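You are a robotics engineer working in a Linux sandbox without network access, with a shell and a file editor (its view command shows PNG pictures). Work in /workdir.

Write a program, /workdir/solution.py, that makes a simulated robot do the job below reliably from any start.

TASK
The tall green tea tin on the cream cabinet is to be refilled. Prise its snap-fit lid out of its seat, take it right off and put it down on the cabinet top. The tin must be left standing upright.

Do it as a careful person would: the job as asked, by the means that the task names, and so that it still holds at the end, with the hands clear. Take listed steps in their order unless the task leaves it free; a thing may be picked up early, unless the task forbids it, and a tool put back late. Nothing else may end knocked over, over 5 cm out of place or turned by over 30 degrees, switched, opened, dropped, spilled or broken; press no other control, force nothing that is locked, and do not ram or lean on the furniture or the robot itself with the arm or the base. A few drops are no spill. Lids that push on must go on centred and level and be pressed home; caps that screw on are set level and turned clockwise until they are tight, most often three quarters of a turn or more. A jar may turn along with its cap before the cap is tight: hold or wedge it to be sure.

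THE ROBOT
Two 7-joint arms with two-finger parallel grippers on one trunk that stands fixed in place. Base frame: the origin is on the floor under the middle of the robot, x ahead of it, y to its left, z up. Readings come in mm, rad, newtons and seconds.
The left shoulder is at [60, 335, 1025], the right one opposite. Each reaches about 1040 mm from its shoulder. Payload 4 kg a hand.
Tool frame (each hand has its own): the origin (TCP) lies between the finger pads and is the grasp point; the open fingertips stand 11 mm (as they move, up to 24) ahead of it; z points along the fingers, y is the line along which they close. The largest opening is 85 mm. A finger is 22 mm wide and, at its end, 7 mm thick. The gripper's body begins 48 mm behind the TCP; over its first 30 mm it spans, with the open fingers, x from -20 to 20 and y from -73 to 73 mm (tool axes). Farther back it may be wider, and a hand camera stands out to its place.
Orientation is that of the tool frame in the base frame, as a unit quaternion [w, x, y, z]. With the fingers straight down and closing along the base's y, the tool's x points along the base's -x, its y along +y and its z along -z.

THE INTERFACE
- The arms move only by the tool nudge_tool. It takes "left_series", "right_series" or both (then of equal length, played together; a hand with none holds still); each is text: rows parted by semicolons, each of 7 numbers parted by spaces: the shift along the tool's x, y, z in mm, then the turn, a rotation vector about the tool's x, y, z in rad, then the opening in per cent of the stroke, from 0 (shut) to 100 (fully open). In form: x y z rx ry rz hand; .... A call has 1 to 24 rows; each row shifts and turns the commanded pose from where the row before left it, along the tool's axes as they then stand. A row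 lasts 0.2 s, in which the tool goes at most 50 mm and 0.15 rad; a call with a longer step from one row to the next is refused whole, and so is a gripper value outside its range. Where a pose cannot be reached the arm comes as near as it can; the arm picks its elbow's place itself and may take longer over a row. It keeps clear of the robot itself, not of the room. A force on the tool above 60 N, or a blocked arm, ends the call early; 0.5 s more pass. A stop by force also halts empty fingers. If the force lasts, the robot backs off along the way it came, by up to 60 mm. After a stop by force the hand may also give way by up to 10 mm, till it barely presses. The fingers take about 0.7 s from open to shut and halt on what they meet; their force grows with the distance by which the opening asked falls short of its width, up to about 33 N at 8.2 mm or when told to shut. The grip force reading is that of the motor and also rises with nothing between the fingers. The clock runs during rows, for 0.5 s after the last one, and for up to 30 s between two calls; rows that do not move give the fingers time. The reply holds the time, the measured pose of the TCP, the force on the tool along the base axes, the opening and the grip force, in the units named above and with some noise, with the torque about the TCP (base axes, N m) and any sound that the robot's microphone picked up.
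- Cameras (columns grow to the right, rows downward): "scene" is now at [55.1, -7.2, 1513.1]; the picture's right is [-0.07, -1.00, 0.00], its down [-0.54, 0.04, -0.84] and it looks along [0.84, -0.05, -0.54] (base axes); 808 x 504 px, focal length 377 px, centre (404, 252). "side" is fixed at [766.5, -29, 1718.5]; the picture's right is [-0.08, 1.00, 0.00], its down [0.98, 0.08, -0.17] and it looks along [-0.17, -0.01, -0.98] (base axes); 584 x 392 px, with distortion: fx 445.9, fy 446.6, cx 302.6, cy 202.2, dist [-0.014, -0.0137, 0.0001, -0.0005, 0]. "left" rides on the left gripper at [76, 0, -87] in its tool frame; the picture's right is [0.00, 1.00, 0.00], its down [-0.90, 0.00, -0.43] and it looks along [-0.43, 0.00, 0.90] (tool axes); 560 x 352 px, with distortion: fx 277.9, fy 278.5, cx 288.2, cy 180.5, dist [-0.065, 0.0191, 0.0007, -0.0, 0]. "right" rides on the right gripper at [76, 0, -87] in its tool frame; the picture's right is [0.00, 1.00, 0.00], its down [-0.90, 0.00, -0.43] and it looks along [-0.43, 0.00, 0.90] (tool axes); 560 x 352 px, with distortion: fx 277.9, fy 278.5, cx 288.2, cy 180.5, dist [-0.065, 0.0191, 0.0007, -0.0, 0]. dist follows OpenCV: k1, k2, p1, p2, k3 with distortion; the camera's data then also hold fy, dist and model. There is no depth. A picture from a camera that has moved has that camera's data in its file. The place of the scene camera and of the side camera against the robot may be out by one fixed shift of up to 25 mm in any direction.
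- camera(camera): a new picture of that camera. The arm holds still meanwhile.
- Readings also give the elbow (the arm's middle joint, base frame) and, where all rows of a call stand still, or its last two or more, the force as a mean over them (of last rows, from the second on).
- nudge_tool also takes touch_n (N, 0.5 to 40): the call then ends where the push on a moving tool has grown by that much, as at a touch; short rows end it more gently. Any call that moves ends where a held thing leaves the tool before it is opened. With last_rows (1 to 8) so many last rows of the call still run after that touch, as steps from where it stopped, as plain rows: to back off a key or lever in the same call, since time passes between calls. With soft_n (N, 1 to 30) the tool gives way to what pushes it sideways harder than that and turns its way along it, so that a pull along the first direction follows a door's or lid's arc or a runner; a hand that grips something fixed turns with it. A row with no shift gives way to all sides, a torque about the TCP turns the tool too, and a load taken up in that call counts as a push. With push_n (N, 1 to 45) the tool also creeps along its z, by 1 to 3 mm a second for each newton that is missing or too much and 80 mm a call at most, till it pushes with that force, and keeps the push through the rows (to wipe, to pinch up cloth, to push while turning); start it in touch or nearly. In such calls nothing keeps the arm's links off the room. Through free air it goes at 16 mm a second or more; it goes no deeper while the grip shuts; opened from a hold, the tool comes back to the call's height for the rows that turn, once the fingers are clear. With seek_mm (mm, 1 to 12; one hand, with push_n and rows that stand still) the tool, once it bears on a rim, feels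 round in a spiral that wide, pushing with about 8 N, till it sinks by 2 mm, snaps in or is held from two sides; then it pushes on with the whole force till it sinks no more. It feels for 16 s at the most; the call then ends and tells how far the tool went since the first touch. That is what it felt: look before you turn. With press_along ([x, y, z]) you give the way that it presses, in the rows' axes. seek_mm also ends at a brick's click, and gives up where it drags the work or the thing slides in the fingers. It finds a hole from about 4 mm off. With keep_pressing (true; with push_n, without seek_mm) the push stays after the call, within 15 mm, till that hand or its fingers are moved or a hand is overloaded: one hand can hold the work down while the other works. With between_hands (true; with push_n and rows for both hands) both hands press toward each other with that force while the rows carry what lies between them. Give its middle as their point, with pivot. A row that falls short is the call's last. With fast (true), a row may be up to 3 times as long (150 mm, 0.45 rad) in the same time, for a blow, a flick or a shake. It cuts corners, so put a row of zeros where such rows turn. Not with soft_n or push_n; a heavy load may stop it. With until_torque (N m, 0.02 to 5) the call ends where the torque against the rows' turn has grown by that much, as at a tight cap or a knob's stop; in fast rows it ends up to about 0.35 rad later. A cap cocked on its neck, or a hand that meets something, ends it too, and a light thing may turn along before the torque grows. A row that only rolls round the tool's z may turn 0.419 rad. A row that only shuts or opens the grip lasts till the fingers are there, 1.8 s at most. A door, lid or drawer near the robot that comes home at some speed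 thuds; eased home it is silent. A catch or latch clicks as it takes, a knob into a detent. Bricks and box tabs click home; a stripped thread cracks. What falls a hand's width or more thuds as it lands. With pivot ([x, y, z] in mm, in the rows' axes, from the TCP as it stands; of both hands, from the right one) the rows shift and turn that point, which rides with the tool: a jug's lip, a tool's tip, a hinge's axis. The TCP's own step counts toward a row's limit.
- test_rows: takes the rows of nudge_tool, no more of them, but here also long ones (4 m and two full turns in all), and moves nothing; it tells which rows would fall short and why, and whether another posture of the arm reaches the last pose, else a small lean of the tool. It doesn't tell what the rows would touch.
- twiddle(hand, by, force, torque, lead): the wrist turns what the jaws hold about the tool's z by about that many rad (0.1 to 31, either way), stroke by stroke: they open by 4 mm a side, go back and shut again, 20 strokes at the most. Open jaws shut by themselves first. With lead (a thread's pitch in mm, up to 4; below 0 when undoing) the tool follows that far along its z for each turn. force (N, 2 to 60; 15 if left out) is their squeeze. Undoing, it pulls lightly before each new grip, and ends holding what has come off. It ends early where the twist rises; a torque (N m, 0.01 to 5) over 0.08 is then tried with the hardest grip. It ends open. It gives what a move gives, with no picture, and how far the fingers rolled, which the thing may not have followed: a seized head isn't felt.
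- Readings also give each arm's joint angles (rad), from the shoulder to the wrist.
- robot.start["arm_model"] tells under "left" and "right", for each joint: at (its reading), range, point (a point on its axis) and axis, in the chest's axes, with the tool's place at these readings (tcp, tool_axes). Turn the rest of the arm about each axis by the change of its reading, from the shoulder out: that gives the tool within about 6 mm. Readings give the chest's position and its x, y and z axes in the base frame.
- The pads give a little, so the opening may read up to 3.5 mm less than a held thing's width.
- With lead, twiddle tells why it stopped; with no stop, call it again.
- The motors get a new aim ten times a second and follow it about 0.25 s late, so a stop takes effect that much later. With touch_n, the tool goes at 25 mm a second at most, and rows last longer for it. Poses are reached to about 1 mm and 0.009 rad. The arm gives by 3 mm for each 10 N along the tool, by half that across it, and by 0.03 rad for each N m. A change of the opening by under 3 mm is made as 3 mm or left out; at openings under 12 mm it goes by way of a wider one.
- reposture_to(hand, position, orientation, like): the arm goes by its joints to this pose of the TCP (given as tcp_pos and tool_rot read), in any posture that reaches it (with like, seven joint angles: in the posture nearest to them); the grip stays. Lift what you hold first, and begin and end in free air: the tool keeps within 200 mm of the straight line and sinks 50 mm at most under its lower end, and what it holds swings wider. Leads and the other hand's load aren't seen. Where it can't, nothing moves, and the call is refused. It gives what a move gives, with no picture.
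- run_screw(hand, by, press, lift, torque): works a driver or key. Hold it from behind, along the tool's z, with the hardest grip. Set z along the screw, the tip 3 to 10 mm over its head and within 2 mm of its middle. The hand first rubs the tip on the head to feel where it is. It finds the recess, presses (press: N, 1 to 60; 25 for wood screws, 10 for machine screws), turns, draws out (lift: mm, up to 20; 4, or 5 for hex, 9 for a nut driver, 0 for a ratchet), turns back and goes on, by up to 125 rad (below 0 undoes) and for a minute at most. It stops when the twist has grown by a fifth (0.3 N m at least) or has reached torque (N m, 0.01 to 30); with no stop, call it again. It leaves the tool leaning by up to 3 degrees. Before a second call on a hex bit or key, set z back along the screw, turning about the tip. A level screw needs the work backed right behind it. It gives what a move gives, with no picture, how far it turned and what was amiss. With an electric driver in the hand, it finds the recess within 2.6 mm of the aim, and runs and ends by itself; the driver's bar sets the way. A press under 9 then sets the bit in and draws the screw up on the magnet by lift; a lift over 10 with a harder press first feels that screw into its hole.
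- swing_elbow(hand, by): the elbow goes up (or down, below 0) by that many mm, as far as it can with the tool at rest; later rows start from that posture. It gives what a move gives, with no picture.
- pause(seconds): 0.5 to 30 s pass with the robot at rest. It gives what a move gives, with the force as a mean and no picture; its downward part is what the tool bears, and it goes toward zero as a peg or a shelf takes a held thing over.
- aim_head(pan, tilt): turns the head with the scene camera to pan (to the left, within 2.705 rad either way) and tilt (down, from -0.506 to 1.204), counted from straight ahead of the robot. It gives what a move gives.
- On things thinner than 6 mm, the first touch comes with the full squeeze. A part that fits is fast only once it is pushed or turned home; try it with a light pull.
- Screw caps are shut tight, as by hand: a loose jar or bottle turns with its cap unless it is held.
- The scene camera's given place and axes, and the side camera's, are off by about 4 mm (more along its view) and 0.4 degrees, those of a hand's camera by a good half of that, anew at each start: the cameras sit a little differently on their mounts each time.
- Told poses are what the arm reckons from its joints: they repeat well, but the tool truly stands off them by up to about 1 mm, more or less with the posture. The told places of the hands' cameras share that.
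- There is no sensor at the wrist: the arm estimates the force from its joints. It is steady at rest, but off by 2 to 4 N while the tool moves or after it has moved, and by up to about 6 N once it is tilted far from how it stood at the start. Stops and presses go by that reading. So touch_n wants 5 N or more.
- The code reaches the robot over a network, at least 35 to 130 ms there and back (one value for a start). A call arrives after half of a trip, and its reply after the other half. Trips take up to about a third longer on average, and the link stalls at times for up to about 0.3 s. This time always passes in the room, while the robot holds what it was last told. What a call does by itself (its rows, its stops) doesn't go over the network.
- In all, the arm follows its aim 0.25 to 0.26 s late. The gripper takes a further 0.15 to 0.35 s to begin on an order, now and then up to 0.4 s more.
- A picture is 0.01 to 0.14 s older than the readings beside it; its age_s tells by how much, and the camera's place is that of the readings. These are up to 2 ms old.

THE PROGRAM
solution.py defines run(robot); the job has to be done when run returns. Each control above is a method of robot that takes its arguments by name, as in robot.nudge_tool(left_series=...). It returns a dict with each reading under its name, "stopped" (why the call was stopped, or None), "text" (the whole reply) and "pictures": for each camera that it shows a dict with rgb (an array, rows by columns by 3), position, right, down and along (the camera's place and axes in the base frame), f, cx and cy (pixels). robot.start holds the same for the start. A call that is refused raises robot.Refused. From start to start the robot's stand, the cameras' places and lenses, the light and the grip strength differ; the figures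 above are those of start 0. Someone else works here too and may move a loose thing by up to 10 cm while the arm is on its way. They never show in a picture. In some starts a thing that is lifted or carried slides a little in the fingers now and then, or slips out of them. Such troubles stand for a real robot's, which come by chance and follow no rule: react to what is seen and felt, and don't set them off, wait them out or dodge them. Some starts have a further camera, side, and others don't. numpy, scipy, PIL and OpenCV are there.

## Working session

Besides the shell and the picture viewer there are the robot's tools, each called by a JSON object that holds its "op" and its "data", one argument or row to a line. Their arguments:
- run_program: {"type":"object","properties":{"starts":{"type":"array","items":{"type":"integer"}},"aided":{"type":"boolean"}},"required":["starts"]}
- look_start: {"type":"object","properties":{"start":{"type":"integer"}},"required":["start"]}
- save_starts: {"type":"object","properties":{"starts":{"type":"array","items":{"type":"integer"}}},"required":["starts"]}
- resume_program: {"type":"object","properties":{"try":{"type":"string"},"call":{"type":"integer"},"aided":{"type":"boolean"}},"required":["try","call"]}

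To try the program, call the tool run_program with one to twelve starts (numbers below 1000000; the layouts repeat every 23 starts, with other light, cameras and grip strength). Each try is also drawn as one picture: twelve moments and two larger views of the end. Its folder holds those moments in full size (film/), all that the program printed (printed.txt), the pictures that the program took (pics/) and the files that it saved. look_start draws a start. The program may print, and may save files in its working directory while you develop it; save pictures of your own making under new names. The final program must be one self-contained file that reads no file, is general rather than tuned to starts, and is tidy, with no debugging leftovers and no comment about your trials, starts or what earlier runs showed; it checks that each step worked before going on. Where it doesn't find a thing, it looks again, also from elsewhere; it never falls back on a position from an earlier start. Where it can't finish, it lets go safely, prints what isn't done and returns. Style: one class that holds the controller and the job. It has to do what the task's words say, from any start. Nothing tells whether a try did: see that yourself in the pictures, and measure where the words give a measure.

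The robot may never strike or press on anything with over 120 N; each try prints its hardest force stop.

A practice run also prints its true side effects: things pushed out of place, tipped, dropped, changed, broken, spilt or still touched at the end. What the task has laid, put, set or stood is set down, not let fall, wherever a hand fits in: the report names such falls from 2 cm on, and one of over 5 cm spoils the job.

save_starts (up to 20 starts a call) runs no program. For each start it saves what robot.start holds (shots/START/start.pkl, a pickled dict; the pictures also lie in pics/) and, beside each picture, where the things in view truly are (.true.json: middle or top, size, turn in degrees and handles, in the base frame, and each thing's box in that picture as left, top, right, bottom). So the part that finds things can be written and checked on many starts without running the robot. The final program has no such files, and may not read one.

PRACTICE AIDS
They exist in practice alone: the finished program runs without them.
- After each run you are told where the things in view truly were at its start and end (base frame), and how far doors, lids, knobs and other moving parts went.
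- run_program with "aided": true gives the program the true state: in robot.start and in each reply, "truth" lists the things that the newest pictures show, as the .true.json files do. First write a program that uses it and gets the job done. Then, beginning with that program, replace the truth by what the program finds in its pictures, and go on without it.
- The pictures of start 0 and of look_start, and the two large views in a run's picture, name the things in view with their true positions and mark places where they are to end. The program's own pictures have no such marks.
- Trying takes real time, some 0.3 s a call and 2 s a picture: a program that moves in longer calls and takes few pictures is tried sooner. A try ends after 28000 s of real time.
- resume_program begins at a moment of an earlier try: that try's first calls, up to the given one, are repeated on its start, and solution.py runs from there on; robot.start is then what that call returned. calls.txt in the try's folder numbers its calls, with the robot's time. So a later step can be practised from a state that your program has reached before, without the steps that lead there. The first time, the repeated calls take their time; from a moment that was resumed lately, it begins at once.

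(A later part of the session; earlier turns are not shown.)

View /workdir/pics/m.png

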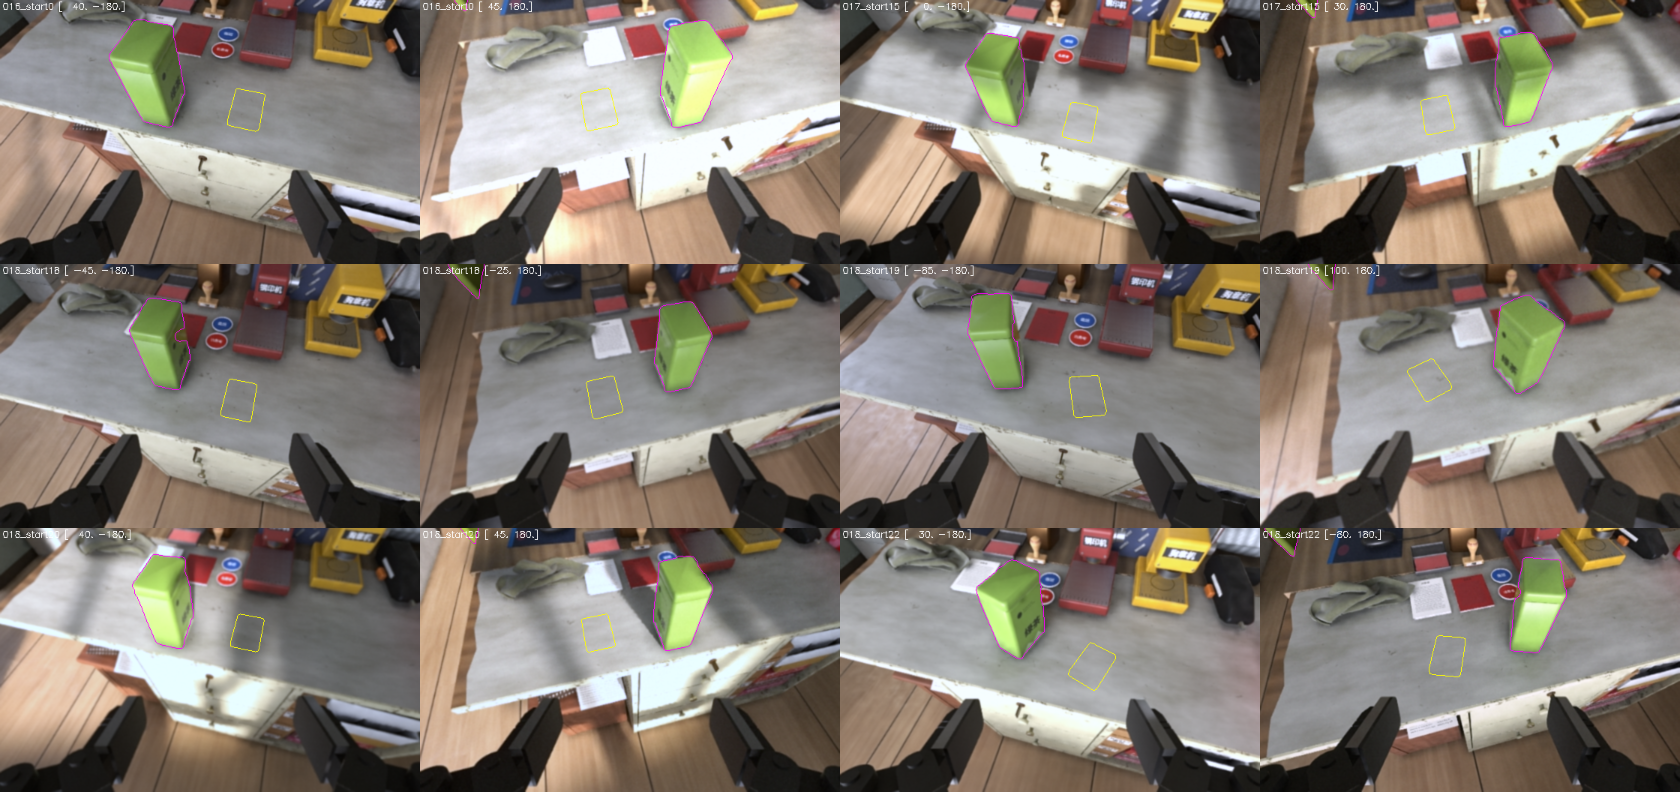

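```bash
cd /workdir && wc -l main.py && cat main.py
```

```text
623 main.py
"""Open the green tea tin and put its lid down on the cabinet top.

One hand holds the tin low down; the other takes the lid by its sides and levers one long edge up
till it pops. Tin and lid are found by fitting a rounded box to the green outlines in the pictures.

Lengths are in mm and angles in rad, in the base frame. A box's pose is [x, y, z of its underside,
yaw of its long side]; a hand's pose is (position, rotation matrix).
"""
from itertools import product

import cv2
import numpy as np
from scipy.optimize import least_squares
from scipy.spatial.transform import Rotation

UP = np.array([0.0, 0.0, 1.0])
POSE_TO_MM = np.array([1.0, 1.0, 1.0, 50.0])
SIDES = {"right": -1, "left": 1}

# The tin's shape.
LENGTH, WIDTH, EDGE_RADIUS = 100.0, 70.0, 6.0
BODY_HEIGHT, LID_HEIGHT = 155.0, 18.0
TIN_HEIGHT = BODY_HEIGHT + LID_HEIGHT

# The robot. Openings are in per cent; a tip's lead is how far it stands ahead of the TCP.
OPEN, FEELING, SHUT = 100, 55, 0
TIP_LEAD_FEELING, TIP_LEAD_GRIPPING, FINGER_WIDTH = 22.0, 16.6, 22.0
SHOULDER = np.array([60.0, 335.0, 1025.0])
WRIST_TO_TCP, WRIST_REACH = 310.0, 722.0
CAMERA_UP_POSTURE = [-0.2, 0.75, -1.1, 1.75, 1.8, 1.0, -1.7]

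# The job. A lid grip is (pitch of the hand, distance of the TCP short of the lid's middle).
# A bite is how much lower the pads are set for prising, so that one of them can bear on the tin's body.
HOLD_PITCH, HOLD_HEIGHT, HOLD_DEPTH = 0.12, 55.0, 22.0
LID_GRIPS = ((0.61, 10.0), (0.52, 18.0), (0.44, 26.0))
WORKTOP_LEVELS = (500.0, 1100.0)
BITES = (4.0, 6.0, 0.0)
LIFT = 30.0
TOUCH_FORCE = 6.0
GOOD_MATCH = 0.62
ATTEMPTS = 6


class TinOpener:
    """The controller and the job."""

    def __init__(self, robot):
        self.robot = robot
        self.readings = dict(robot.start)
        self.aim = {hand: self.pose(hand) for hand in SIDES}
        self.opening = {hand: OPEN for hand in SIDES}
        self.opener, self.holder = SIDES
        self.grip = LID_GRIPS[0]
        self.tin = None
        self.level = None
        self.spot = None
        self.holder_is_low = False
        self.lid_was_set_down = False

    # ---------------------------------------------------------------- geometry

    @staticmethod
    def heading(yaw):
        return np.array([np.cos(yaw), np.sin(yaw), 0.0])

    @classmethod
    def tool_axes(cls, yaw, pitch):
        """Fingers along yaw and pitched down, closing level, with the camera on top."""
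        z = cls.heading(yaw) * np.cos(pitch) - UP * np.sin(pitch)
        y = cls.heading(yaw - np.pi / 2)
        return np.column_stack([np.cross(y, z), y, z])

    @staticmethod
    def from_box(box, points):
        return Rotation.from_rotvec(UP * box[3]).apply(points) + box[:3]

    @staticmethod
    def to_box(box, points):
        return Rotation.from_rotvec(-UP * box[3]).apply(points - box[:3])

    @staticmethod
    def shifted(pose, up=0.0, back=0.0):
        position, axes = pose
        return position + up * UP - back * axes[:, 2], axes

    @staticmethod
    def tip_depth(pitch, lead):
        """How far the fingertips' lowest corner lies under the TCP."""
        return lead * np.sin(pitch) + FINGER_WIDTH / 2 * np.cos(pitch)

    @staticmethod
    def stretch(hand, pose):
        """Distance from shoulder to wrist at this pose."""
        wrist = pose[0] - WRIST_TO_TCP * pose[1][:, 2]
        return np.linalg.norm(wrist - SHOULDER * [1, SIDES[hand], 1])

    def lookout_pose(self, hand):
        """Above, before and beside the tin, with the cabinet top in view."""
        offset = [-230, 170 * SIDES[hand], TIN_HEIGHT + 110]
        return self.tin[:3] + offset, self.tool_axes(-0.25 * SIDES[hand], 0.61)

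    def overhead_pose(self):
        """Where the opening hand's camera looks down on the lid's seat."""
        return self.shifted(self.lid_pose(self.seat(), self.grip), up=15, back=130)

    def hold_pose(self):
        position = self.from_box(self.tin, [HOLD_DEPTH - LENGTH / 2, 0, HOLD_HEIGHT])
        return position, self.tool_axes(self.tin[3], HOLD_PITCH)

    def lid_pose(self, lid, grip):
        """As low on the lid as the pads can be without reaching under it."""
        pitch, short = grip
        height = self.tip_depth(pitch, TIP_LEAD_GRIPPING) + 0.8
        return self.from_box(lid, [-short, 0, height]), self.tool_axes(lid[3], pitch)

    def seat(self):
        """The lid's pose when it is on the tin."""
        return self.tin + [0, 0, BODY_HEIGHT, 0]

    # ---------------------------------------------------------------- motion

    def pose(self, hand):
        axes = Rotation.from_quat(np.roll(self.readings[hand + "_tool_rot"], -1)).as_matrix()
        return np.array(self.readings[hand + "_tcp_pos"], float), axes

    def move(self, goals, step=30.0, **options):
        """Move hands in straight lines to their goal poses; False if the move was stopped."""
        paths = {}
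        for hand, (position, axes) in goals.items():
            start, start_axes = self.aim[hand]
            paths[hand] = start_axes.T @ (position - start), Rotation.from_matrix(start_axes.T @ axes).as_rotvec()
        count = 1 + int(max(max(np.linalg.norm(shift) / step, np.linalg.norm(turn) / 0.1)
                            for shift, turn in paths.values()))
        for batch in np.array_split(np.arange(count), -(-count // 24)):
            series = {}
            for hand, (shift, turn) in paths.items():
                shifts = Rotation.from_rotvec(np.outer(-batch / count, turn)).apply(shift / count)
                rows = ([*row, *turn / count, self.opening[hand]] for row in shifts)
                series[hand + "_series"] = "; ".join(" ".join(f"{v:.5f}" for v in row) for row in rows)
            self.readings = self.robot.nudge_tool(**series, **options)
            if self.readings["stopped"]:
                self.aim = {hand: self.pose(hand) for hand in SIDES}
                return False
        self.aim.update(goals)
        return True

    def go(self, hand, goal, step=30.0, tolerance=4.0):
        """Move through free air and make sure that the hand got there."""
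        for _ in range(3):
            self.move({hand: goal}, step)
            position, axes = self.pose(hand)
            error = max(np.linalg.norm(position - goal[0]), 80 * Rotation.from_matrix(axes.T @ goal[1]).magnitude())
            if error < tolerance:
                return
            pushed = np.linalg.norm(self.readings[hand + "_ft_force"]) > 15
            if pushed or any(word in (self.readings["stopped"] or "") for word in ("force", "blocked")):
                raise RuntimeError(f"the {hand} hand met something on its way")
            self.aim[hand] = position, axes
        if error > tolerance + 2:
            raise RuntimeError(f"the {hand} hand cannot reach its place")

    def set_jaws(self, hand, opening):
        """Open or shut the jaws and return the width that they come to."""
        self.opening[hand] = opening
        if not self.move({hand: self.aim[hand]}):
            self.move({hand: self.aim[hand]})
        return self.readings[hand + "_opening"]

    def touch_down(self, hand, lowest):
        """Lower the hand till it has met something twice at one height; return that height of the TCP."""
        position, axes = self.aim[hand]
        goal = np.array([position[0], position[1], lowest]), axes
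        previous = np.inf
        for _ in range(ATTEMPTS):
            if self.move({hand: goal}, 2.0, touch_n=TOUCH_FORCE):
                break
            height = self.pose(hand)[0][2]
            if abs(height - previous) < 1.5:
                return min(height, previous)
            previous = height
        return None

    def withdraw(self, hand):
        """Open the hand and take it clear of the tin to its lookout."""
        self.set_jaws(hand, OPEN)
        lookout = self.lookout_pose(hand)
        if hand == self.holder and self.holder_is_low:
            self.go(hand, self.shifted(self.aim[hand], back=90), 15.0)
            self.holder_is_low = False
        else:
            self.go(hand, self.shifted(self.aim[hand], up=max(0.0, lookout[0][2] - 50 - self.aim[hand][0][2])))
        self.go(hand, lookout)

    def stand_back(self):
        self.withdraw(self.opener)
        self.withdraw(self.holder)

    # ---------------------------------------------------------------- vision

    def look(self, camera):
        """Take a picture, undo its distortion and colour cast, and mark what is green."""
        picture = self.robot.camera(camera=camera)["pictures"][camera]
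        lens = np.array([[picture["f"], 0, picture["cx"]],
                         [0, picture.get("fy", picture["f"]), picture["cy"]], [0, 0, 1]], float)
        rgb = np.asarray(picture["rgb"], np.float32)
        if picture.get("dist") is not None:
            rgb = cv2.undistort(rgb, lens, np.asarray(picture["dist"], float))
        rgb = cv2.GaussianBlur(rgb, (0, 0), 0.7)
        brightest, glare = rgb.max(axis=2), rgb[..., 1] > 230
        greys = rgb[(rgb.min(axis=2) > 0.7 * brightest) & (brightest > 50) & (brightest < 245)]
        if len(greys) > 1000:
            rgb /= np.median(greys / greys[:, 1:2], axis=0)
        r, g, b = np.moveaxis(rgb, 2, 0)
        green = ((g - b > 0.25 * g + 3) & (g - r > 0.05 * g + 1) & (r > 0.8 * b)).astype(np.uint8)
        patches, hulls = np.zeros_like(green), np.zeros_like(green)
        for line in cv2.findContours(green, cv2.RETR_EXTERNAL, cv2.CHAIN_APPROX_NONE)[0]:
            if cv2.contourArea(line) > 80:
                cv2.fillPoly(patches, [line], 1)
                cv2.fillConvexPoly(hulls, cv2.convexHull(line), 1)
        # Light bleaches parts of a patch, and blur takes about a pixel off its edge.
        bleached = glare | ((g - b > 0.1 * g) & (g > r))
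        green = cv2.dilate(patches | (cv2.erode(hulls, None) & bleached), None)
        axes = np.array([picture["right"], picture["down"], picture["along"]], float)
        return {"rgb": rgb, "green": green > 0, "dark": (brightest < 40) & (green == 0),
                "position": np.array(picture["position"], float), "matrix": lens @ axes, "f": picture["f"]}

    @staticmethod
    def project(view, points):
        image = (points - view["position"]) @ view["matrix"].T
        return image[..., :2] / np.maximum(image[..., 2:], 10.0)

    @staticmethod
    def mm_per_pixel(view, box, height):
        return max(view["matrix"][2] @ (box[:3] + UP * height / 2 - view["position"]), 50.0) / view["f"]

    @staticmethod
    def distance_to(mask):
        return cv2.distanceTransform((~mask).astype(np.uint8), cv2.DIST_L2, 3)

    @staticmethod
    def rim_of(mask):
        return mask & (cv2.erode(mask.astype(np.uint8), cv2.getStructuringElement(cv2.MORPH_CROSS, (3, 3))) == 0)

    @staticmethod
    def rounded_box(height):
        """Points on the rounded corners of a box with the tin's plan."""
        signs = np.array(list(product((-1, 1), repeat=3)))
        fan = np.array(list(product((0, 1), repeat=3))[1:], float)
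        fan /= np.linalg.norm(fan, axis=1, keepdims=True)
        corner = np.array([LENGTH, WIDTH, height]) / 2 + EDGE_RADIUS * (fan - 1)
        return (signs[:, None] * corner).reshape(-1, 3) + UP * height / 2

    def outline(self, view, points):
        pixels = self.project(view, points)
        return pixels[cv2.convexHull(pixels.astype(np.float32), returnPoints=False)[:, 0]]

    def silhouette(self, view, box, height):
        outline = self.outline(view, self.from_box(box, self.rounded_box(height)))
        mask = np.zeros(view["green"].shape, np.uint8)
        return cv2.fillConvexPoly(mask, np.round(outline * 8).astype(np.int32), 1, shift=3) > 0

    def telling_pixels(self, view, height):
        """The part of a picture that tells about a box: not its border, and for the lid not the tin's body."""
        mask = np.zeros_like(view["green"])
        mask[3:-3, 3:-3] = True
        if height == LID_HEIGHT:
            gap = self.distance_to(self.silhouette(view, self.tin, BODY_HEIGHT))
            mask &= gap * self.mm_per_pixel(view, self.tin, BODY_HEIGHT) > 3
        return mask

    def fit_box(self, view, guess, height, free_level=False):
        """Fit a box to the green outline near the guess; return its pose and how well it matches."""
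        box, shape = np.array(guess, float), self.rounded_box(height)
        free = [0, 1, 2, 3] if free_level else [0, 1, 3]
        rim = np.argwhere(self.rim_of(view["green"]) & self.telling_pixels(view, height)
                          & (self.distance_to(view["dark"]) > 2.5))[:, ::-1]
        scale = self.mm_per_pixel(view, box, height)

        def gaps(values, points):
            box[free] = values
            outline = self.outline(view, self.from_box(box, shape))
            normals = (np.roll(outline, -1, axis=0) - outline)[:, ::-1] * [1, -1]
            normals /= np.linalg.norm(normals, axis=1, keepdims=True) + 1e-9
            return scale * (points @ normals.T - (outline * normals).sum(axis=1)).max(axis=1)

        for band in (40.0, 15.0, 6.0):
            near = rim[np.abs(gaps(box[free], rim)) < band]
            if len(near) < 20:
                return box, 0.0
            box[free] = least_squares(gaps, box[free], args=(near,), loss="cauchy", f_scale=band / 5,
                                      x_scale=np.array([1, 1, 1, 0.02])[free], max_nfev=25).x
        box[3] = (box[3] + np.pi / 2) % np.pi - np.pi / 2
        return box, self.match(view, box, height)

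    def match(self, view, box, height):
        """From 0 to 1: how much of the box is green, times how much of its outline lies on a green edge."""
        shape = self.silhouette(view, box, height)
        telling = self.telling_pixels(view, height) & ~view["dark"]
        filled = np.sum(shape & telling & view["green"]) / max(np.sum(shape & telling), 300)
        gaps = self.distance_to(self.rim_of(view["green"]))[self.rim_of(shape) & telling]
        return filled * np.sum(gaps < max(2.0, 4.0 / self.mm_per_pixel(view, box, height))) / max(len(gaps), 60)

    @staticmethod
    def best_fit(fits):
        box, match = max(fits, key=lambda fit: fit[1], default=(None, 0.0))
        return box if match > GOOD_MATCH else None

    def find_box(self, view, height, lowest, highest, guess=None):
        """Search the green patches for a box within reach that stands between the two levels."""
        patches = (view["green"] & self.telling_pixels(view, height)).astype(np.uint8)
        _, _, stats, centres = cv2.connectedComponentsWithStats(patches)
        guesses = [] if guess is None else [guess]
        for area, centre in zip(stats[1:, cv2.CC_STAT_AREA], centres[1:]):
            ray = np.linalg.solve(view["matrix"], [*centre, 1])
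            if area < 200 or ray[2] > -0.1:
                continue
            base = view["position"] - UP * height / 2
            face = WIDTH * (LENGTH * -ray[2] + height * np.hypot(*ray[:2]))
            level = np.clip(base[2] + ray[2] * view["f"] * np.sqrt(face / area), lowest, highest)
< truncated lines 322-336 >
...alse
        self.tin = np.mean(boxes, axis=0)
        if self.level is not None:
            self.tin[2] = self.level
        return True

    def choose_spot(self):
        """Pick a bare part of the cabinet top for the lid, on the opening hand's side of the tin."""
        view, cell = self.look(self.opener), 5.0
        along, across = np.meshgrid(np.arange(-250, 251, cell), np.arange(-400, 401, cell), indexing="ij")
        grid = self.from_box(self.tin, np.column_stack([along.ravel(), across.ravel(), 0 * along.ravel()]))
        pixels = self.project(view, grid).reshape(*along.shape, 2).astype(np.float32)
        top = np.log(cv2.remap(cv2.GaussianBlur(view["rgb"], (0, 0), 1.5), pixels, None, cv2.INTER_LINEAR) + 5)
        beside_tin = (np.abs(along) < 50) & (np.abs(across) > 70) & (np.abs(across) < 250)
        top -= np.median(top[beside_tin], axis=0)
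        shade = top.mean(axis=2)
        oddness = np.ptp(top, axis=2) / 0.3 + np.abs(shade) / 2.0 + np.hypot(*np.gradient(shade)) / 0.25
        clutter = np.clip(oddness, 0, 1) ** 2
        under_hand, around = cv2.blur(clutter, (25, 27)), cv2.blur(clutter, (35, 45))
        aside = across * SIDES[self.opener]
        cost = under_hand + 0.5 * around + 0.001 * (aside - 180) + 0.0002 * np.abs(along)
        cost[(aside < 180) | (aside > 280) | (np.abs(along) > 120) | (under_hand > 0.4)] = np.inf
        for index in np.argsort(cost, axis=None)[:np.isfinite(cost).sum()]:
            spot = np.append(grid[index], self.tin[3])
            if self.stretch(self.opener, self.lid_pose(spot, self.grip)) < WRIST_REACH - 10:
                self.spot = spot
                return
        raise RuntimeError("no bare place for the lid is in view")

    # ---------------------------------------------------------------- the job

    def find_tin(self):
        """Find the tin with the head, then measure it with both hand cameras."""
        for gaze in (None, (0.0, 0.65), (0.6, 0.65), (-0.6, 0.65)):
            if gaze is not None:
                self.readings = self.robot.aim_head(pan=gaze[0], tilt=gaze[1])
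                self.move({hand: (position + [0, 50 * SIDES[hand], 0], axes)
                           for hand, (position, axes) in self.aim.items()})
            self.tin = self.find_box(self.look("scene"), TIN_HEIGHT, *WORKTOP_LEVELS)
            if self.tin is not None:
                break
        else:
            raise RuntimeError("the tin is not in view")
        for hand in SIDES:
            position, axes = self.lookout_pose(hand)
            self.readings = self.robot.reposture_to(
                hand=hand, position=position.tolist(), like=CAMERA_UP_POSTURE,
                orientation=np.roll(Rotation.from_matrix(axes).as_quat(), 1).tolist())
            self.aim[hand] = self.pose(hand)
        self.survey_tin()

    def survey_tin(self):
        """Measure the tin from the lookouts; if it is not seen there, ask the head where to look."""
        for attempt in range(3):
            if self.sight_tin(SIDES):
                return
            self.sight_tin(["scene"])
            self.move({hand: self.shifted(self.lookout_pose(hand), up=30 * (attempt + 1)) for hand in SIDES})
        raise RuntimeError("the tin is no longer in view")

    def share_out_hands(self):
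        """The opening hand, the holding hand and the lid grip that suit the tin's place."""
        def cost(plan):
            (opener, holder), grip = plan
            stretch = max(self.stretch(opener, self.shifted(self.lid_pose(self.seat(), grip), up=LIFT)),
                          self.stretch(holder, self.hold_pose()) - 10)
            return max(stretch, 680) + 15 * LID_GRIPS.index(grip) + 10 * (opener != self.opener)

        hands, grip = min(product((("right", "left"), ("left", "right")), LID_GRIPS), key=cost)
        return *hands, grip

    def approach_tin(self):
        """Bring the holding hand round the tin in stages, looking before each; False if the tin got away."""
        self.go(self.opener, self.overhead_pose())
        self.go(self.holder, self.shifted(self.hold_pose(), up=20, back=140))
        self.holder_is_low = True
        for back, leeway in ((55, 25), (0, 12)):
            before = self.tin
            if not self.sight_tin(SIDES) or np.linalg.norm((self.tin - before) * POSE_TO_MM) > leeway:
                return False
            self.go(self.holder, self.shifted(self.hold_pose(), back=back), 12.0)
        return True

    def hold_tin(self):
        """Plan the job for the tin's place and take hold of it; start over if it has been moved meanwhile."""
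        for _ in range(ATTEMPTS):
            self.opener, self.holder, self.grip = self.share_out_hands()
            self.choose_spot()
            if self.approach_tin() and abs(self.set_jaws(self.holder, SHUT) - WIDTH) < 5:
                seen, match = self.fit_box(self.look(self.opener), self.tin, TIN_HEIGHT)
                if match > GOOD_MATCH:
                    self.tin = seen
                # The jaws have centred the tin, so they tell its middle plane better than a camera.
                self.tin[:3] = self.from_box(self.tin, self.to_box(self.tin, self.pose(self.holder)[0]) * [0, 1, 0])
                return
            print("The tin is not where it was; looking again.")
            self.stand_back()
            self.survey_tin()
        raise RuntimeError("the tin could not be held")

    def feel_level(self):
        """Touch the lid's top with the fingertips to learn the heights exactly."""
        self.opening[self.opener] = FEELING
        above = self.shifted(self.lid_pose(self.seat(), self.grip), up=LID_HEIGHT + 16)
        self.go(self.opener, above)
        touch = self.touch_down(self.opener, above[0][2] - 35)
        if touch is None:
            raise RuntimeError("the lid was not felt where it was seen")
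        self.level = touch - self.tip_depth(self.grip[0], TIP_LEAD_FEELING) - TIN_HEIGHT
        self.tin[2] = self.spot[2] = self.level
        self.go(self.opener, above)
        self.set_jaws(self.opener, OPEN)

    def grip_lid(self, pose):
        """Come down round the lid and shut the jaws; True if they have it by its width."""
        hand = self.opener
        self.go(hand, self.shifted(pose, up=LIFT))
        if not self.move({hand: self.shifted(pose, up=3)}, 5.0, touch_n=TOUCH_FORCE + 2):
            return False
        if self.pose(hand)[0][2] > pose[0][2] + 6:
            return False
        self.aim[hand] = self.pose(hand)[0], self.aim[hand][1]
        self.move({hand: pose}, 2.0)
        return abs(self.set_jaws(hand, SHUT) - WIDTH) < 6

    def prise(self, way):
        """Press the tin down, lever one long edge of the lid up and lift; True if the lid came away."""
        start, rest = dict(self.aim), self.pose(self.opener)[1]
        axis = self.heading(self.tin[3]) * way

        def levered(hand, up, roll=0.0):
            return start[hand][0] + up * UP, Rotation.from_rotvec(axis * roll).as_matrix() @ start[hand][1]

        def spread():
            return self.pose(self.opener)[0][2] - self.pose(self.holder)[0][2]

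        seated = spread()
        for stage in range(1, 9):
            roll = 0.022 * stage
            moved = self.move({self.opener: levered(self.opener, 3 + stage / 2, roll),
                               self.holder: levered(self.holder, -10, -0.6 * roll)}, 10.0)
            rolled = Rotation.from_matrix(self.pose(self.opener)[1] @ rest.T).as_rotvec() @ axis
            if not moved or "pop" in str(self.readings.get("heard")) or rolled > max(0.8 * roll, 0.03):
                break
        self.move({self.opener: levered(self.opener, 18, roll / 2), self.holder: levered(self.holder, -14)}, 15.0)
        free = spread() > seated + 10
        self.move({self.opener: levered(self.opener, LIFT if free else 0), self.holder: levered(self.holder, -3)}, 8.0)
        return free

    def holds_lid(self):
        return self.opening[self.opener] == SHUT and self.readings[self.opener + "_opening"] >= 8

    def carry(self, goal):
        """Carry the lid to a pose; False if it has left the fingers."""
        for _ in range(3):
            if not self.holds_lid():
                return False
            moved = self.move({self.opener: goal}, 25.0)
            if not moved or self.readings[self.opener + "_opening"] < WIDTH - 4:
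                self.readings = self.robot.pause(seconds=1.0)
            if np.linalg.norm(self.pose(self.opener)[0] - goal[0]) < 8:
                return self.holds_lid()
        raise RuntimeError("the lid cannot be carried to its place")

    def put_lid_down(self):
        """Carry the lifted lid over to its spot and lower it till the top bears it."""
        down = self.lid_pose(self.spot, self.grip)
        over = self.shifted(down, up=self.aim[self.opener][0][2] - down[0][2])
        if self.carry(over) and self.carry(self.shifted(down, up=25)):
            if self.touch_down(self.opener, down[0][2] - 18) is None and self.holds_lid():
                raise RuntimeError("the cabinet top was not felt under the lid")
        self.lid_was_set_down = self.holds_lid()
        if not self.lid_was_set_down:
            print("The lid slipped out of the fingers.")

    def lid_on_tin(self):
        """Look down on the tin; return the lid's pose if it lies there, be it askew."""
        self.go(self.opener, self.overhead_pose())
        view = self.look(self.opener)
        fits = []
        for aside, yaw in product((0.0, -20.0, 20.0), (0.0, -0.4, 0.4)):
            lid, match = self.fit_box(view, self.seat() + [0, aside, 0, yaw], LID_HEIGHT)
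            if match > GOOD_MATCH:
                # The open tin has the lid's outline too, but it is dark inside.
                dim, bright = np.percentile(view["rgb"][self.silhouette(view, lid, LID_HEIGHT), 1], (20, 80))
                fits.append((lid, match * (dim > 0.4 * bright)))
        return self.best_fit(fits)

    def take_lid_off(self):
        """Prise the lid off and put it down, starting over for as long as it is on the tin."""
        lid = self.seat()
        for attempt in range(ATTEMPTS):
            if np.linalg.norm((lid - self.seat()) * POSE_TO_MM) < 6:
                pose = self.shifted(self.lid_pose(self.seat(), self.grip), up=-BITES[attempt // 2])
            else:
                pose = self.lid_pose(lid, self.grip)
            if self.grip_lid(pose) and self.prise((-1) ** attempt):
                self.put_lid_down()
            self.withdraw(self.opener)
            lid = None if self.lid_was_set_down else self.lid_on_tin()
            if lid is None:
                return
            print("The lid is on the tin; taking it again.")
        raise RuntimeError("the lid does not come off")

    def find_loose_lid(self):
        """The pose of the lid lying flat on the cabinet top, with the open tin seen standing upright."""
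        for up, back in ((0, 0), (70, 30), (130, -110)):
            self.move({hand: self.shifted(self.lookout_pose(hand), up, back) for hand in SIDES})
            if self.sight_tin(SIDES, BODY_HEIGHT):
                for hand in (self.opener, self.holder):
                    lid = self.find_box(self.look(hand), LID_HEIGHT, self.level, self.level)
                    if lid is not None:
                        return lid
        raise RuntimeError("the pictures do not show the tin upright with the lid flat on the cabinet top")

    def plan_pick(self, hand, lid):
        """A grip and a pose that take the lid off the cabinet top while keeping clear of the tin, or None."""
        hand_plan = [[along, side * half, 0] for side in (-1, 0, 1)
                     for along, half in ((15, 52), (-10, 62), *product(range(-25, -300, -25), [75]))]
        for skew, grip in product((0.0, 0.15, -0.15), LID_GRIPS):
            yaw = lid[3] + skew
            pose = self.lid_pose(lid, grip)[0], self.tool_axes(yaw, grip[0])
            points = self.to_box(self.tin, self.from_box(np.append(pose[0], yaw), hand_plan))
            clearance = (np.abs(points[:, :2]) - [LENGTH / 2, WIDTH / 2]).max(axis=1).min()
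            if clearance > 8 and self.stretch(hand, pose) < WRIST_REACH:
                return grip, pose
        return None

    def retake_lid(self, lid):
        """Pick the fallen lid up and put it down; False if no hand fits round it."""
        hand = "left" if self.to_box(self.tin, lid[:3])[1] > 0 else "right"
        plan = self.plan_pick(hand, lid)
        if plan is None:
            return False
        if hand != self.opener:
            self.opener, self.holder = hand, self.opener
            self.choose_spot()
        near = self.shifted(plan[1], up=40, back=70)
        self.go(hand, self.shifted(near, up=self.tin[2] + TIN_HEIGHT + 60 - near[0][2]))
        self.go(hand, near)
        lid = self.best_fit([self.fit_box(self.look(hand), lid, LID_HEIGHT)])
        plan = None if lid is None else self.plan_pick(hand, lid)
        if plan is not None:
            self.grip, pose = plan
            if self.grip_lid(pose) and self.carry(self.shifted(pose, up=25)):
                self.put_lid_down()
        self.withdraw(hand)
        return True

    def check_result(self):
        """See that the tin stands and the lid lies on the top; if it fell there, set it down properly."""
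        for _ in range(ATTEMPTS):
            lid = self.find_loose_lid()
            if self.lid_was_set_down:
                return
            if not self.retake_lid(lid):
                break
        raise RuntimeError("the lid lies on the cabinet top where it fell, and no hand gets a grip on it")

    def let_go(self):
        """Lower the lid if it is in the hand, then open both hands and take them clear."""
        for hand in (self.opener, self.holder):
            try:
                if hand == self.opener and self.holds_lid():
                    self.touch_down(hand, self.tin[2])
                self.withdraw(hand)
            except (RuntimeError, self.robot.Refused) as problem:
                print(f"The {hand} hand could not be taken clear: {problem}.")

    def run(self):
        steps = [("find the tin", self.find_tin),
                 ("hold the tin", self.hold_tin),
                 ("feel for the lid", self.feel_level),
                 ("prise the lid off and put it down", self.take_lid_off),
                 ("let go of the tin", self.stand_back),
                 ("make sure of lid and tin", self.check_result)]
        for index, (_, step) in enumerate(steps):
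            try:
                step()
            except (RuntimeError, self.robot.Refused) as problem:
                if index > 0:
                    self.let_go()
                print(f"Stopped: {problem}. Not done: {', '.join(name for name, _ in steps[index:])}.")
                return
        print("Done: the tin stands open and its lid lies on the cabinet top.")


def run(robot):
    TinOpener(robot).run()
```

```bash
cd /workdir && cat devtail.py && cat mkdev.sh && cat pl.sh && ls runs | tail -30
```

```text
# ===== development wrapper =====
import traceback,json
LOG=[]; PICS=[]
def _f(a,n=1): return '['+','.join(f'{v:.{n}f}' for v in a)+']'
class Spy:
    def __init__(s,robot): s.r=robot; s.start=robot.start; s.Refused=robot.Refused; s.n=0; s.truth=''
    def __getattr__(s,name):
        def call(**k):
            s.n+=1
            r=getattr(s.r,name)(**k)
            s.truth=' '.join(f"{t['name'][-3:]}{_f(t['centre'],0)}y{t['yaw']:.0f}t{t['tilt']}" for t in r.get('truth',[]) if 'green tea tin' in t['name'] and t['centre'][0]<1500)
            if name=='camera': LOG.append(f"{s.n} cam {k['camera']}"); PICS.append((k['camera'],[t for t in r.get('truth',[]) if 'green tea tin' in t['name']])); return r
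            hs=[h for h in('left','right') if h+'_series' in k or k.get('hand')==h] or ['left','right']
            LOG.append(f"{s.n} {name[:5]} {r['time_s']} "+' '.join(f"{h[0].upper()}{_f(r[h+'_tcp_pos'])} F{_f(r[h+'_ft_force'],0)} M{r[h+'_moment'][0]} o{r[h+'_opening']}/{r[h+'_finger_force']:.0f}"+(f" q{_f(r[h+'_joint angles'])}" if len(hs)==1 else '') for h in hs)+f" {s.truth} {r.get('heard','')} {(r['stopped'] or '')[11:75]}")
            return r
        return call
class Dev(TinOpener):
    def sight_tin(s,cameras,height=TIN_HEIGHT,**k):
        s.fits=[]
        ok=super().sight_tin(cameras,height,**k)
        LOG.append(f"   SIGHT {ok} {_f(s.tin[:3])} y{np.degrees(s.tin[3]):.1f} m{max(s.fits):.2f} n{len(s.fits)} | {s.robot.truth}"); return ok
    fits=[]
    def fit_box(s,v,g,h,*a,**k):
        b,m=super().fit_box(v,g,h,*a,**k); s.fits.append(m); return b,m
def _wrap(name):
    def f(s,*a,**k):
        s.fits=[]
        r=getattr(TinOpener,name)(s,*a,**k)
        t=f'{_f(r[:3])} y{np.degrees(r[3]):.1f}' if isinstance(r,np.ndarray) else str(r)[:60].replace('\n',' ')
        LOG.append(f"   {name.upper()} {t} m{max(s.fits,default=0):.2f} spot {None if s.spot is None else _f(s.spot)} | {s.robot.truth}"); return r
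    setattr(Dev,name,f)
for _n in 'lid_on_tin retake_lid find_loose_lid choose_spot feel_level prise share_out_hands plan_pick'.split():
    if hasattr(TinOpener,_n): _wrap(_n)
IDS={(435.9, 146.0, 1048.3): 0, (444.1, 121.0, 1128.0): 1, (427.4, 170.0, 1122.8): 2, (426.9, 171.0, 1144.3): 3, (445.5, 111.8, 1069.0): 4, (420.2, 186.7, 1121.1): 5, (481.2, 251.6, 1052.8): 6, (442.8, 125.6, 1125.3): 7, (430.7, 162.6, 1105.4): 8, (439.8, 134.6, 1072.0): 9, (410.2, 207.3, 1098.2): 10, (429.5, 163.6, 1075.1): 11, (408.3, 211.6, 1128.1): 12, (416.8, 194.6, 1092.9): 13, (414.6, 199.2, 1084.0): 14, (512.0, 182.4, 1042.3): 15, (415.3, 198.3, 1078.9): 16, (419.4, 189.0, 1108.9): 17, (436.0, 146.4, 1139.0): 18, (435.2, 150.5, 1073.0): 19, (425.4, 173.9, 1090.2): 20, (435.8, 146.1, 1072.7): 21, (433.1, 153.3, 1089.4): 22}

SCEN={}
def prelude(spy):
    k=min(IDS,key=lambda p:np.linalg.norm(np.subtract(p,spy.start['left_tcp_pos'])))
    sc=SCEN.get(IDS[k],{}) if np.linalg.norm(np.subtract(k,spy.start['left_tcp_pos']))<1 else {}
    LOG.append(f'SCENARIO {sc}')
    if 'move' in sc:
        dx,dy,dyaw=sc['move']; T=TinOpener(spy); T.find_tin(); T.hold_tin(); T.withdraw(T.opener)
        T.go(T.holder,T.shifted(T.hold_pose(),up=1),tolerance=9)
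        T.tin=T.tin+[dx,dy,0,np.radians(dyaw)]
        T.move({T.holder:T.shifted(T.hold_pose(),up=1)},8.); T.withdraw(T.holder); T.withdraw(T.opener)
        T.move({h:(np.array([480,300*SIDES[h],1100.]),T.tool_axes(0,.9)) for h in SIDES})
        spy.start=T.readings; LOG.append('PRELUDE DONE')
    return sc
class Dev2(Dev):
    sc={}; done=False; nsight=0
    def sight_tin(s,*a,**k):
        ok=super().sight_tin(*a,**k); s.nsight+=1
        if s.sc.get('stale',[0])[0]==s.nsight: s.tin=s.tin+s.sc['stale'][1]
        return ok
    def put_lid_down(s):
        if 'drop' in s.sc and not s.done:
            s.done=True; dx,dy,dz,dyaw=s.sc['drop']; p,R=s.aim[s.opener]
            s.move({s.opener:(p+[dx,dy,dz],Rotation.from_rotvec(UP*np.radians(dyaw)).as_matrix()@R)})
            s.set_jaws(s.opener,OPEN); s.robot.pause(seconds=1.); s.go(s.opener,s.shifted(s.aim[s.opener],up=25)); s.set_jaws(s.opener,SHUT)
        return super().put_lid_down()
def run(robot):
    try:
        spy=Spy(robot); Dev2.sc=prelude(spy); Dev2(spy).run()
    except Exception: LOG.append(traceback.format_exc()); print(LOG[-1][-600:])
    open('log.txt','w').write('\n'.join(LOG)+'\n')
    json.dump(PICS,open('pictruth.json','w'))
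cat main.py devtail.py > solution.py; echo "SCEN=$1" >> solution.py
# prise parts of a log
for d in "$@"; do echo "== $d"; grep -v " cam " runs/$d/log.txt | sed 's/ q\[[^]]*\]//; s/nudge //; s/L\[[-0-9.]*,[-0-9.]*,/L[/; s/R\[[-0-9.]*,[-0-9.]*,/R[/; s/ spot .*|//' | awk '/FEEL_LEVEL/{p=1} /LID_ON_TIN None/{p=0} p' | grep -E "L\[.*R\[|PRISE|LID|left the" | cut -c1-170; done
008_start3
008_start6
009_start3
009_start8
010_start10
010_start11
010_start12
010_start13
010_start8
010_start9
011_start10
012_start10
013_start10
014_start10
015_start10
016_start0
016_start12
016_start4
016_start6
017_start0
017_start10
017_start14
017_start15
017_start16
017_start17
018_start18
018_start19
018_start20
018_start21
018_start22
```

```bash
cd /workdir && sed -n 305,345p main.py && sh mkdev.sh "{20:dict(move=(70,-70,-20)),22:dict(move=(70,-70,-20)),21:dict(move=(0,100,-25)),1:dict(stale=(1,[60,60,0,0])),2:dict(stale=(2,[-60,50,0,0])),3:dict(stale=(2,[-60,-50,0,0]))}" && tail -1 solution.py
```

```text
        box, match = max(fits, key=lambda fit: fit[1], default=(None, 0.0))
        return box if match > GOOD_MATCH else None

    def find_box(self, view, height, lowest, highest, guess=None):
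        """Search the green patches for a box within reach that stands between the two levels."""
        patches = (view["green"] & self.telling_pixels(view, height)).astype(np.uint8)
        _, _, stats, centres = cv2.connectedComponentsWithStats(patches)
        guesses = [] if guess is None else [guess]
        for area, centre in zip(stats[1:, cv2.CC_STAT_AREA], centres[1:]):
            ray = np.linalg.solve(view["matrix"], [*centre, 1])
            if area < 200 or ray[2] > -0.1:
                continue
            base = view["position"] - UP * height / 2
            face = WIDTH * (LENGTH * -ray[2] + height * np.hypot(*ray[:2]))
            level = np.clip(base[2] + ray[2] * view["f"] * np.sqrt(face / area), lowest, highest)
            foot = base + ray * (level - base[2]) / ray[2]
            if np.hypot(*foot[:2]) < 1300:
                guesses += [[*foot[:2], level, yaw] for yaw in (0.0, 1.0, -1.0)]
        fits = [self.fit_box(view, guess, height, highest > lowest) for guess in guesses]
        return self.best_fit([(box, match) for box, match in fits
                              if 500 < np.hypot(*box[:2]) < 1200 and lowest <= box[2] <= highest])

    def sight_tin(self, cameras, height=TIN_HEIGHT):
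        """Bring the tin's pose up to date from new pictures; False unless they agree on where it stands."""
        slack = 80 if self.level is None else 25
        boxes = [self.find_box(self.look(camera), height, self.tin[2] - slack, self.tin[2] + slack, self.tin)
                 for camera in cameras]
        boxes = [box for box in boxes if box is not None]
        if not boxes or np.linalg.norm((boxes[0] - boxes[-1]) * POSE_TO_MM) > 25:
            return False
        self.tin = np.mean(boxes, axis=0)
        if self.level is not None:
            self.tin[2] = self.level
        return True

    def choose_spot(self):
        """Pick a bare part of the cabinet top for the lid, on the opening hand's side of the tin."""
        view, cell = self.look(self.opener), 5.0
        along, across = np.meshgrid(np.arange(-250, 251, cell), np.arange(-400, 401, cell), indexing="ij")
        grid = self.from_box(self.tin, np.column_stack([along.ravel(), across.ravel(), 0 * along.ravel()]))
        pixels = self.project(view, grid).reshape(*along.shape, 2).astype(np.float32)
SCEN={20:dict(move=(70,-70,-20)),22:dict(move=(70,-70,-20)),21:dict(move=(0,100,-25)),1:dict(stale=(1,[60,60,0,0])),2:dict(stale=(2,[-60,50,0,0])),3:dict(stale=(2,[-60,-50,0,0]))}
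```

{"op": "run_program", "data": {
  "starts": [20,22,21,1,2,3],
  "aided": true
}}

```text
start 20: the program ran to its end; ended at 167 s after 94 calls; force stops 0; side effects: none; picture: runs/019_start20/film.png
truly, at the start (base frame, mm): green tea tin middle [890.0, 0.0, 832.0], turned 0.0 degrees
truly, at the end (base frame, mm): green tea tin middle [963.0, -71.0, 832.0], turned -21.0 degrees; green tea tin lid middle [951.0, 126.0, 764.0], turned -20.0 degrees; cream cabinet top drawer key middle [821.0, -98.0, 684.0], turned to -0.0 degrees (shut 0.0, open 90.0)
truly, parts that move: cream cabinet top drawer key turns from 0 (shut) to 90 (open) degrees: -0 at the start, -0 to -0 on the way, -0 at the end; cream cabinet top drawer slides from 0 (shut) to 285 (open) mm: 0 at the start, 0 to 0 on the way, 0 at the end; seal embosser ram slides from -1 (shut) to 31 (open) mm: -1 at the start, -1 to -1 on the way, -1 at the end; seal embosser lever turns from 0 (shut) to 70 (open) degrees: 0 at the start, 0 to 0 on the way, 0 at the end; badge press ram slides from -1 (shut) to 31 (open) mm: -1 at the start, -1 to -1 on the way, -1 at the end; cream cabinet middle drawer slides from 0 (shut) to 285 (open) mm: 0 at the start, 0 to 0 on the way, 0 at the end
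The lid slipped out of the fingers.
Done: the tin stands open and its lid lies on the cabinet top.

start 22: the program ran to its end; ended at 132 s after 74 calls; force stops 0; side effects: none; picture: runs/019_start22/film.png
truly, at the start (base frame, mm): green tea tin middle [890.0, 0.0, 832.0], turned 0.0 degrees
truly, at the end (base frame, mm): green tea tin middle [962.0, -68.0, 832.0], turned -20.0 degrees; green tea tin lid middle [948.0, 128.0, 764.0], turned -21.0 degrees; cream cabinet top drawer key middle [821.0, -98.0, 684.0], turned to -0.0 degrees (shut 0.0, open 90.0)
truly, parts that move: cream cabinet top drawer key turns from 0 (shut) to 90 (open) degrees: -0 at the start, -0 to -0 on the way, -0 at the end; cream cabinet top drawer slides from 0 (shut) to 285 (open) mm: 0 at the start, 0 to 0 on the way, 0 at the end; seal embosser ram slides from -1 (shut) to 31 (open) mm: -1 at the start, -1 to -1 on the way, -1 at the end; seal embosser lever turns from 0 (shut) to 70 (open) degrees: 0 at the start, 0 to 0 on the way, 0 at the end; badge press ram slides from -1 (shut) to 31 (open) mm: -1 at the start, -1 to -1 on the way, -1 at the end; cream cabinet middle drawer slides from 0 (shut) to 285 (open) mm: 0 at the start, 0 to 0 on the way, 0 at the end
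Done: the tin stands open and its lid lies on the cabinet top.

start 21: the program ran to its end; ended at 49 s after 25 calls; force stops 0; side effects: none; picture: runs/019_start21/film.png
truly, at the start (base frame, mm): green tea tin middle [890.0, 0.0, 832.0], turned 0.0 degrees
truly, at the end (base frame, mm): green tea tin middle [892.0, 66.0, 832.0], turned -15.0 degrees; green tea tin lid middle [892.0, 66.0, 919.0], turned -15.0 degrees; cream cabinet top drawer key middle [821.0, -98.0, 684.0], turned to -0.0 degrees (shut 0.0, open 90.0); cream cabinet top drawer middle [965.0, -107.0, 590.0], slid to 0.0 (shut 0.0, open 285.0); red membership book middle [1135.0, 15.0, 757.0], turned -90.0 degrees; pad of statements middle [1145.0, 135.0, 758.0], turned -90.0 degrees; red badge blank middle [1105.0, -85.0, 759.0], turned -90.0 degrees; folded newspaper middle [1000.0, 225.0, 462.0], its own corners [[858.0, 306.0, 440.0], [859.0, 136.0, 445.0], [1148.0, 145.0, 462.0], [1141.0, 315.0, 463.0]], 100% lying open; blue badge blank middle [1175.0, -85.0, 759.0], turned -90.0 degrees
truly, parts that move: cream cabinet top drawer key turns from 0 (shut) to 90 (open) degrees: -0 at the start, -0 to -0 on the way, -0 at the end; cream cabinet top drawer slides from 0 (shut) to 285 (open) mm: 0 at the start, 0 to 0 on the way, 0 at the end; seal embosser ram slides from -1 (shut) to 31 (open) mm: -1 at the start, -1 to -1 on the way, -1 at the end
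2(spy).run()
                            ~~~~~~~^^^^^
  File "solution.py", line 670, in prelude
    T.move({T.holder:T.shifted(T.hold_pose(),up=1)},8.); T.withdraw(T.holder); T.withdraw(T.opener)
                                                         ~~~~~~~~~~^^^^^^^^^^
  File "solution.py", line 188, in withdraw
    self.go(hand, self.shifted(self.aim[hand], back=90), 15.0)
    ~~~~~~~^^^^^^^^^^^^^^^^^^^^^^^^^^^^^^^^^^^^^^^^^^^^^^^^^^^
  File "solution.py", line 160, in go
    raise RuntimeError(f"the {hand} hand cannot reach its place")
RuntimeError: the left hand cannot reach its place

start 1: the program ran to its end; ended at 38 s after 16 calls; force stops 0; side effects: none; picture: runs/019_start1/film.png
truly, at the start (base frame, mm): green tea tin middle [890.0, -50.0, 832.0], turned 0.0 degrees
truly, at the end (base frame, mm): green tea tin middle [890.0, -50.0, 832.0], turned 0.0 degrees; green tea tin lid middle [890.0, -50.0, 919.0], turned 0.0 degrees; cream cabinet top drawer key middle [821.0, -148.0, 684.0], turned to -0.0 degrees (shut 0.0, open 90.0)
truly, parts that move: cream cabinet top drawer key turns from 0 (shut) to 90 (open) degrees: -0 at the start, -0 to -0 on the way, -0 at the end
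Stopped: the left hand cannot reach its place. Not done: hold the tin, feel for the lid, prise the lid off and put it down, let go of the tin, make sure of lid and tin.

start 2: the program ran to its end; ended at 96 s after 60 calls; force stops 0; side effects: none; picture: runs/019_start2/film.png
truly, at the start (base frame, mm): green tea tin middle [890.0, 0.0, 832.0], turned 0.0 degrees
truly, at the end (base frame, mm): green tea tin middle [891.0, 0.0, 832.0], turned 0.0 degrees; green tea tin lid middle [928.0, -180.0, 764.0], turned 1.0 degrees; cream cabinet top drawer key middle [821.0, -98.0, 684.0], turned to -0.0 degrees (shut 0.0, open 90.0)
truly, parts that move: cream cabinet top drawer key turns from 0 (shut) to 90 (open) degrees: -0 at the start, -0 to -0 on the way, -0 at the end; cream cabinet top drawer slides from 0 (shut) to 285 (open) mm: 0 at the start, 0 to 0 on the way, 0 at the end; seal embosser ram slides from -1 (shut) to 31 (open) mm: -1 at the start, -1 to -1 on the way, -1 at the end; seal embosser lever turns from 0 (shut) to 70 (open) degrees: 0 at the start, 0 to 0 on the way, 0 at the end; badge press ram slides from -1 (shut) to 31 (open) mm: -1 at the start, -1 to -1 on the way, -1 at the end; badge press lever turns from 0 (shut) to 70 (open) degrees: 0 at the start, 0 to 0 on the way, 0 at the end; cream cabinet middle drawer slides from 0 (shut) to 285 (open) mm: 0 at the start, 0 to 0 on the way, 0 at the end
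The tin is not where it was; looking again.
Done: the tin stands open and its lid lies on the cabinet top.

start 3: the program ran to its end; ended at 97 s after 59 calls; force stops 0; side effects: none; picture: runs/019_start3/film.png
truly, at the start (base frame, mm): green tea tin middle [840.0, 0.0, 832.0], turned 0.0 degrees
truly, at the end (base frame, mm): green tea tin middle [841.0, 0.0, 832.0], turned 0.0 degrees; green tea tin lid middle [854.0, -180.0, 764.0], turned 0.0 degrees; cream cabinet top drawer key middle [771.0, -98.0, 684.0], turned to -0.0 degrees (shut 0.0, open 90.0)
truly, parts that move: cream cabinet top drawer key turns from 0 (shut) to 90 (open) degrees: -0 at the start, -0 to -0 on the way, -0 at the end; cream cabinet top drawer slides from 0 (shut) to 285 (open) mm: 0 at the start, 0 to 0 on the way, 0 at the end; seal embosser ram slides from -1 (shut) to 31 (open) mm: -1 at the start, -1 to -1 on the way, -1 at the end; seal embosser lever turns from 0 (shut) to 70 (open) degrees: 0 at the start, 0 to 0 on the way, 0 at the end; badge press ram slides from -1 (shut) to 31 (open) mm: -1 at the start, -1 to -1 on the way, -1 at the end; badge press lever turns from 0 (shut) to 70 (open) degrees: 0 at the start, 0 to 0 on the way, 0 at the end; cream cabinet middle drawer slides from 0 (shut) to 285 (open) mm: 0 at the start, 0 to 0 on the way, 0 at the end
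The tin is not where it was; looking again.
Done: the tin stands open and its lid lies on the cabinet top.
```

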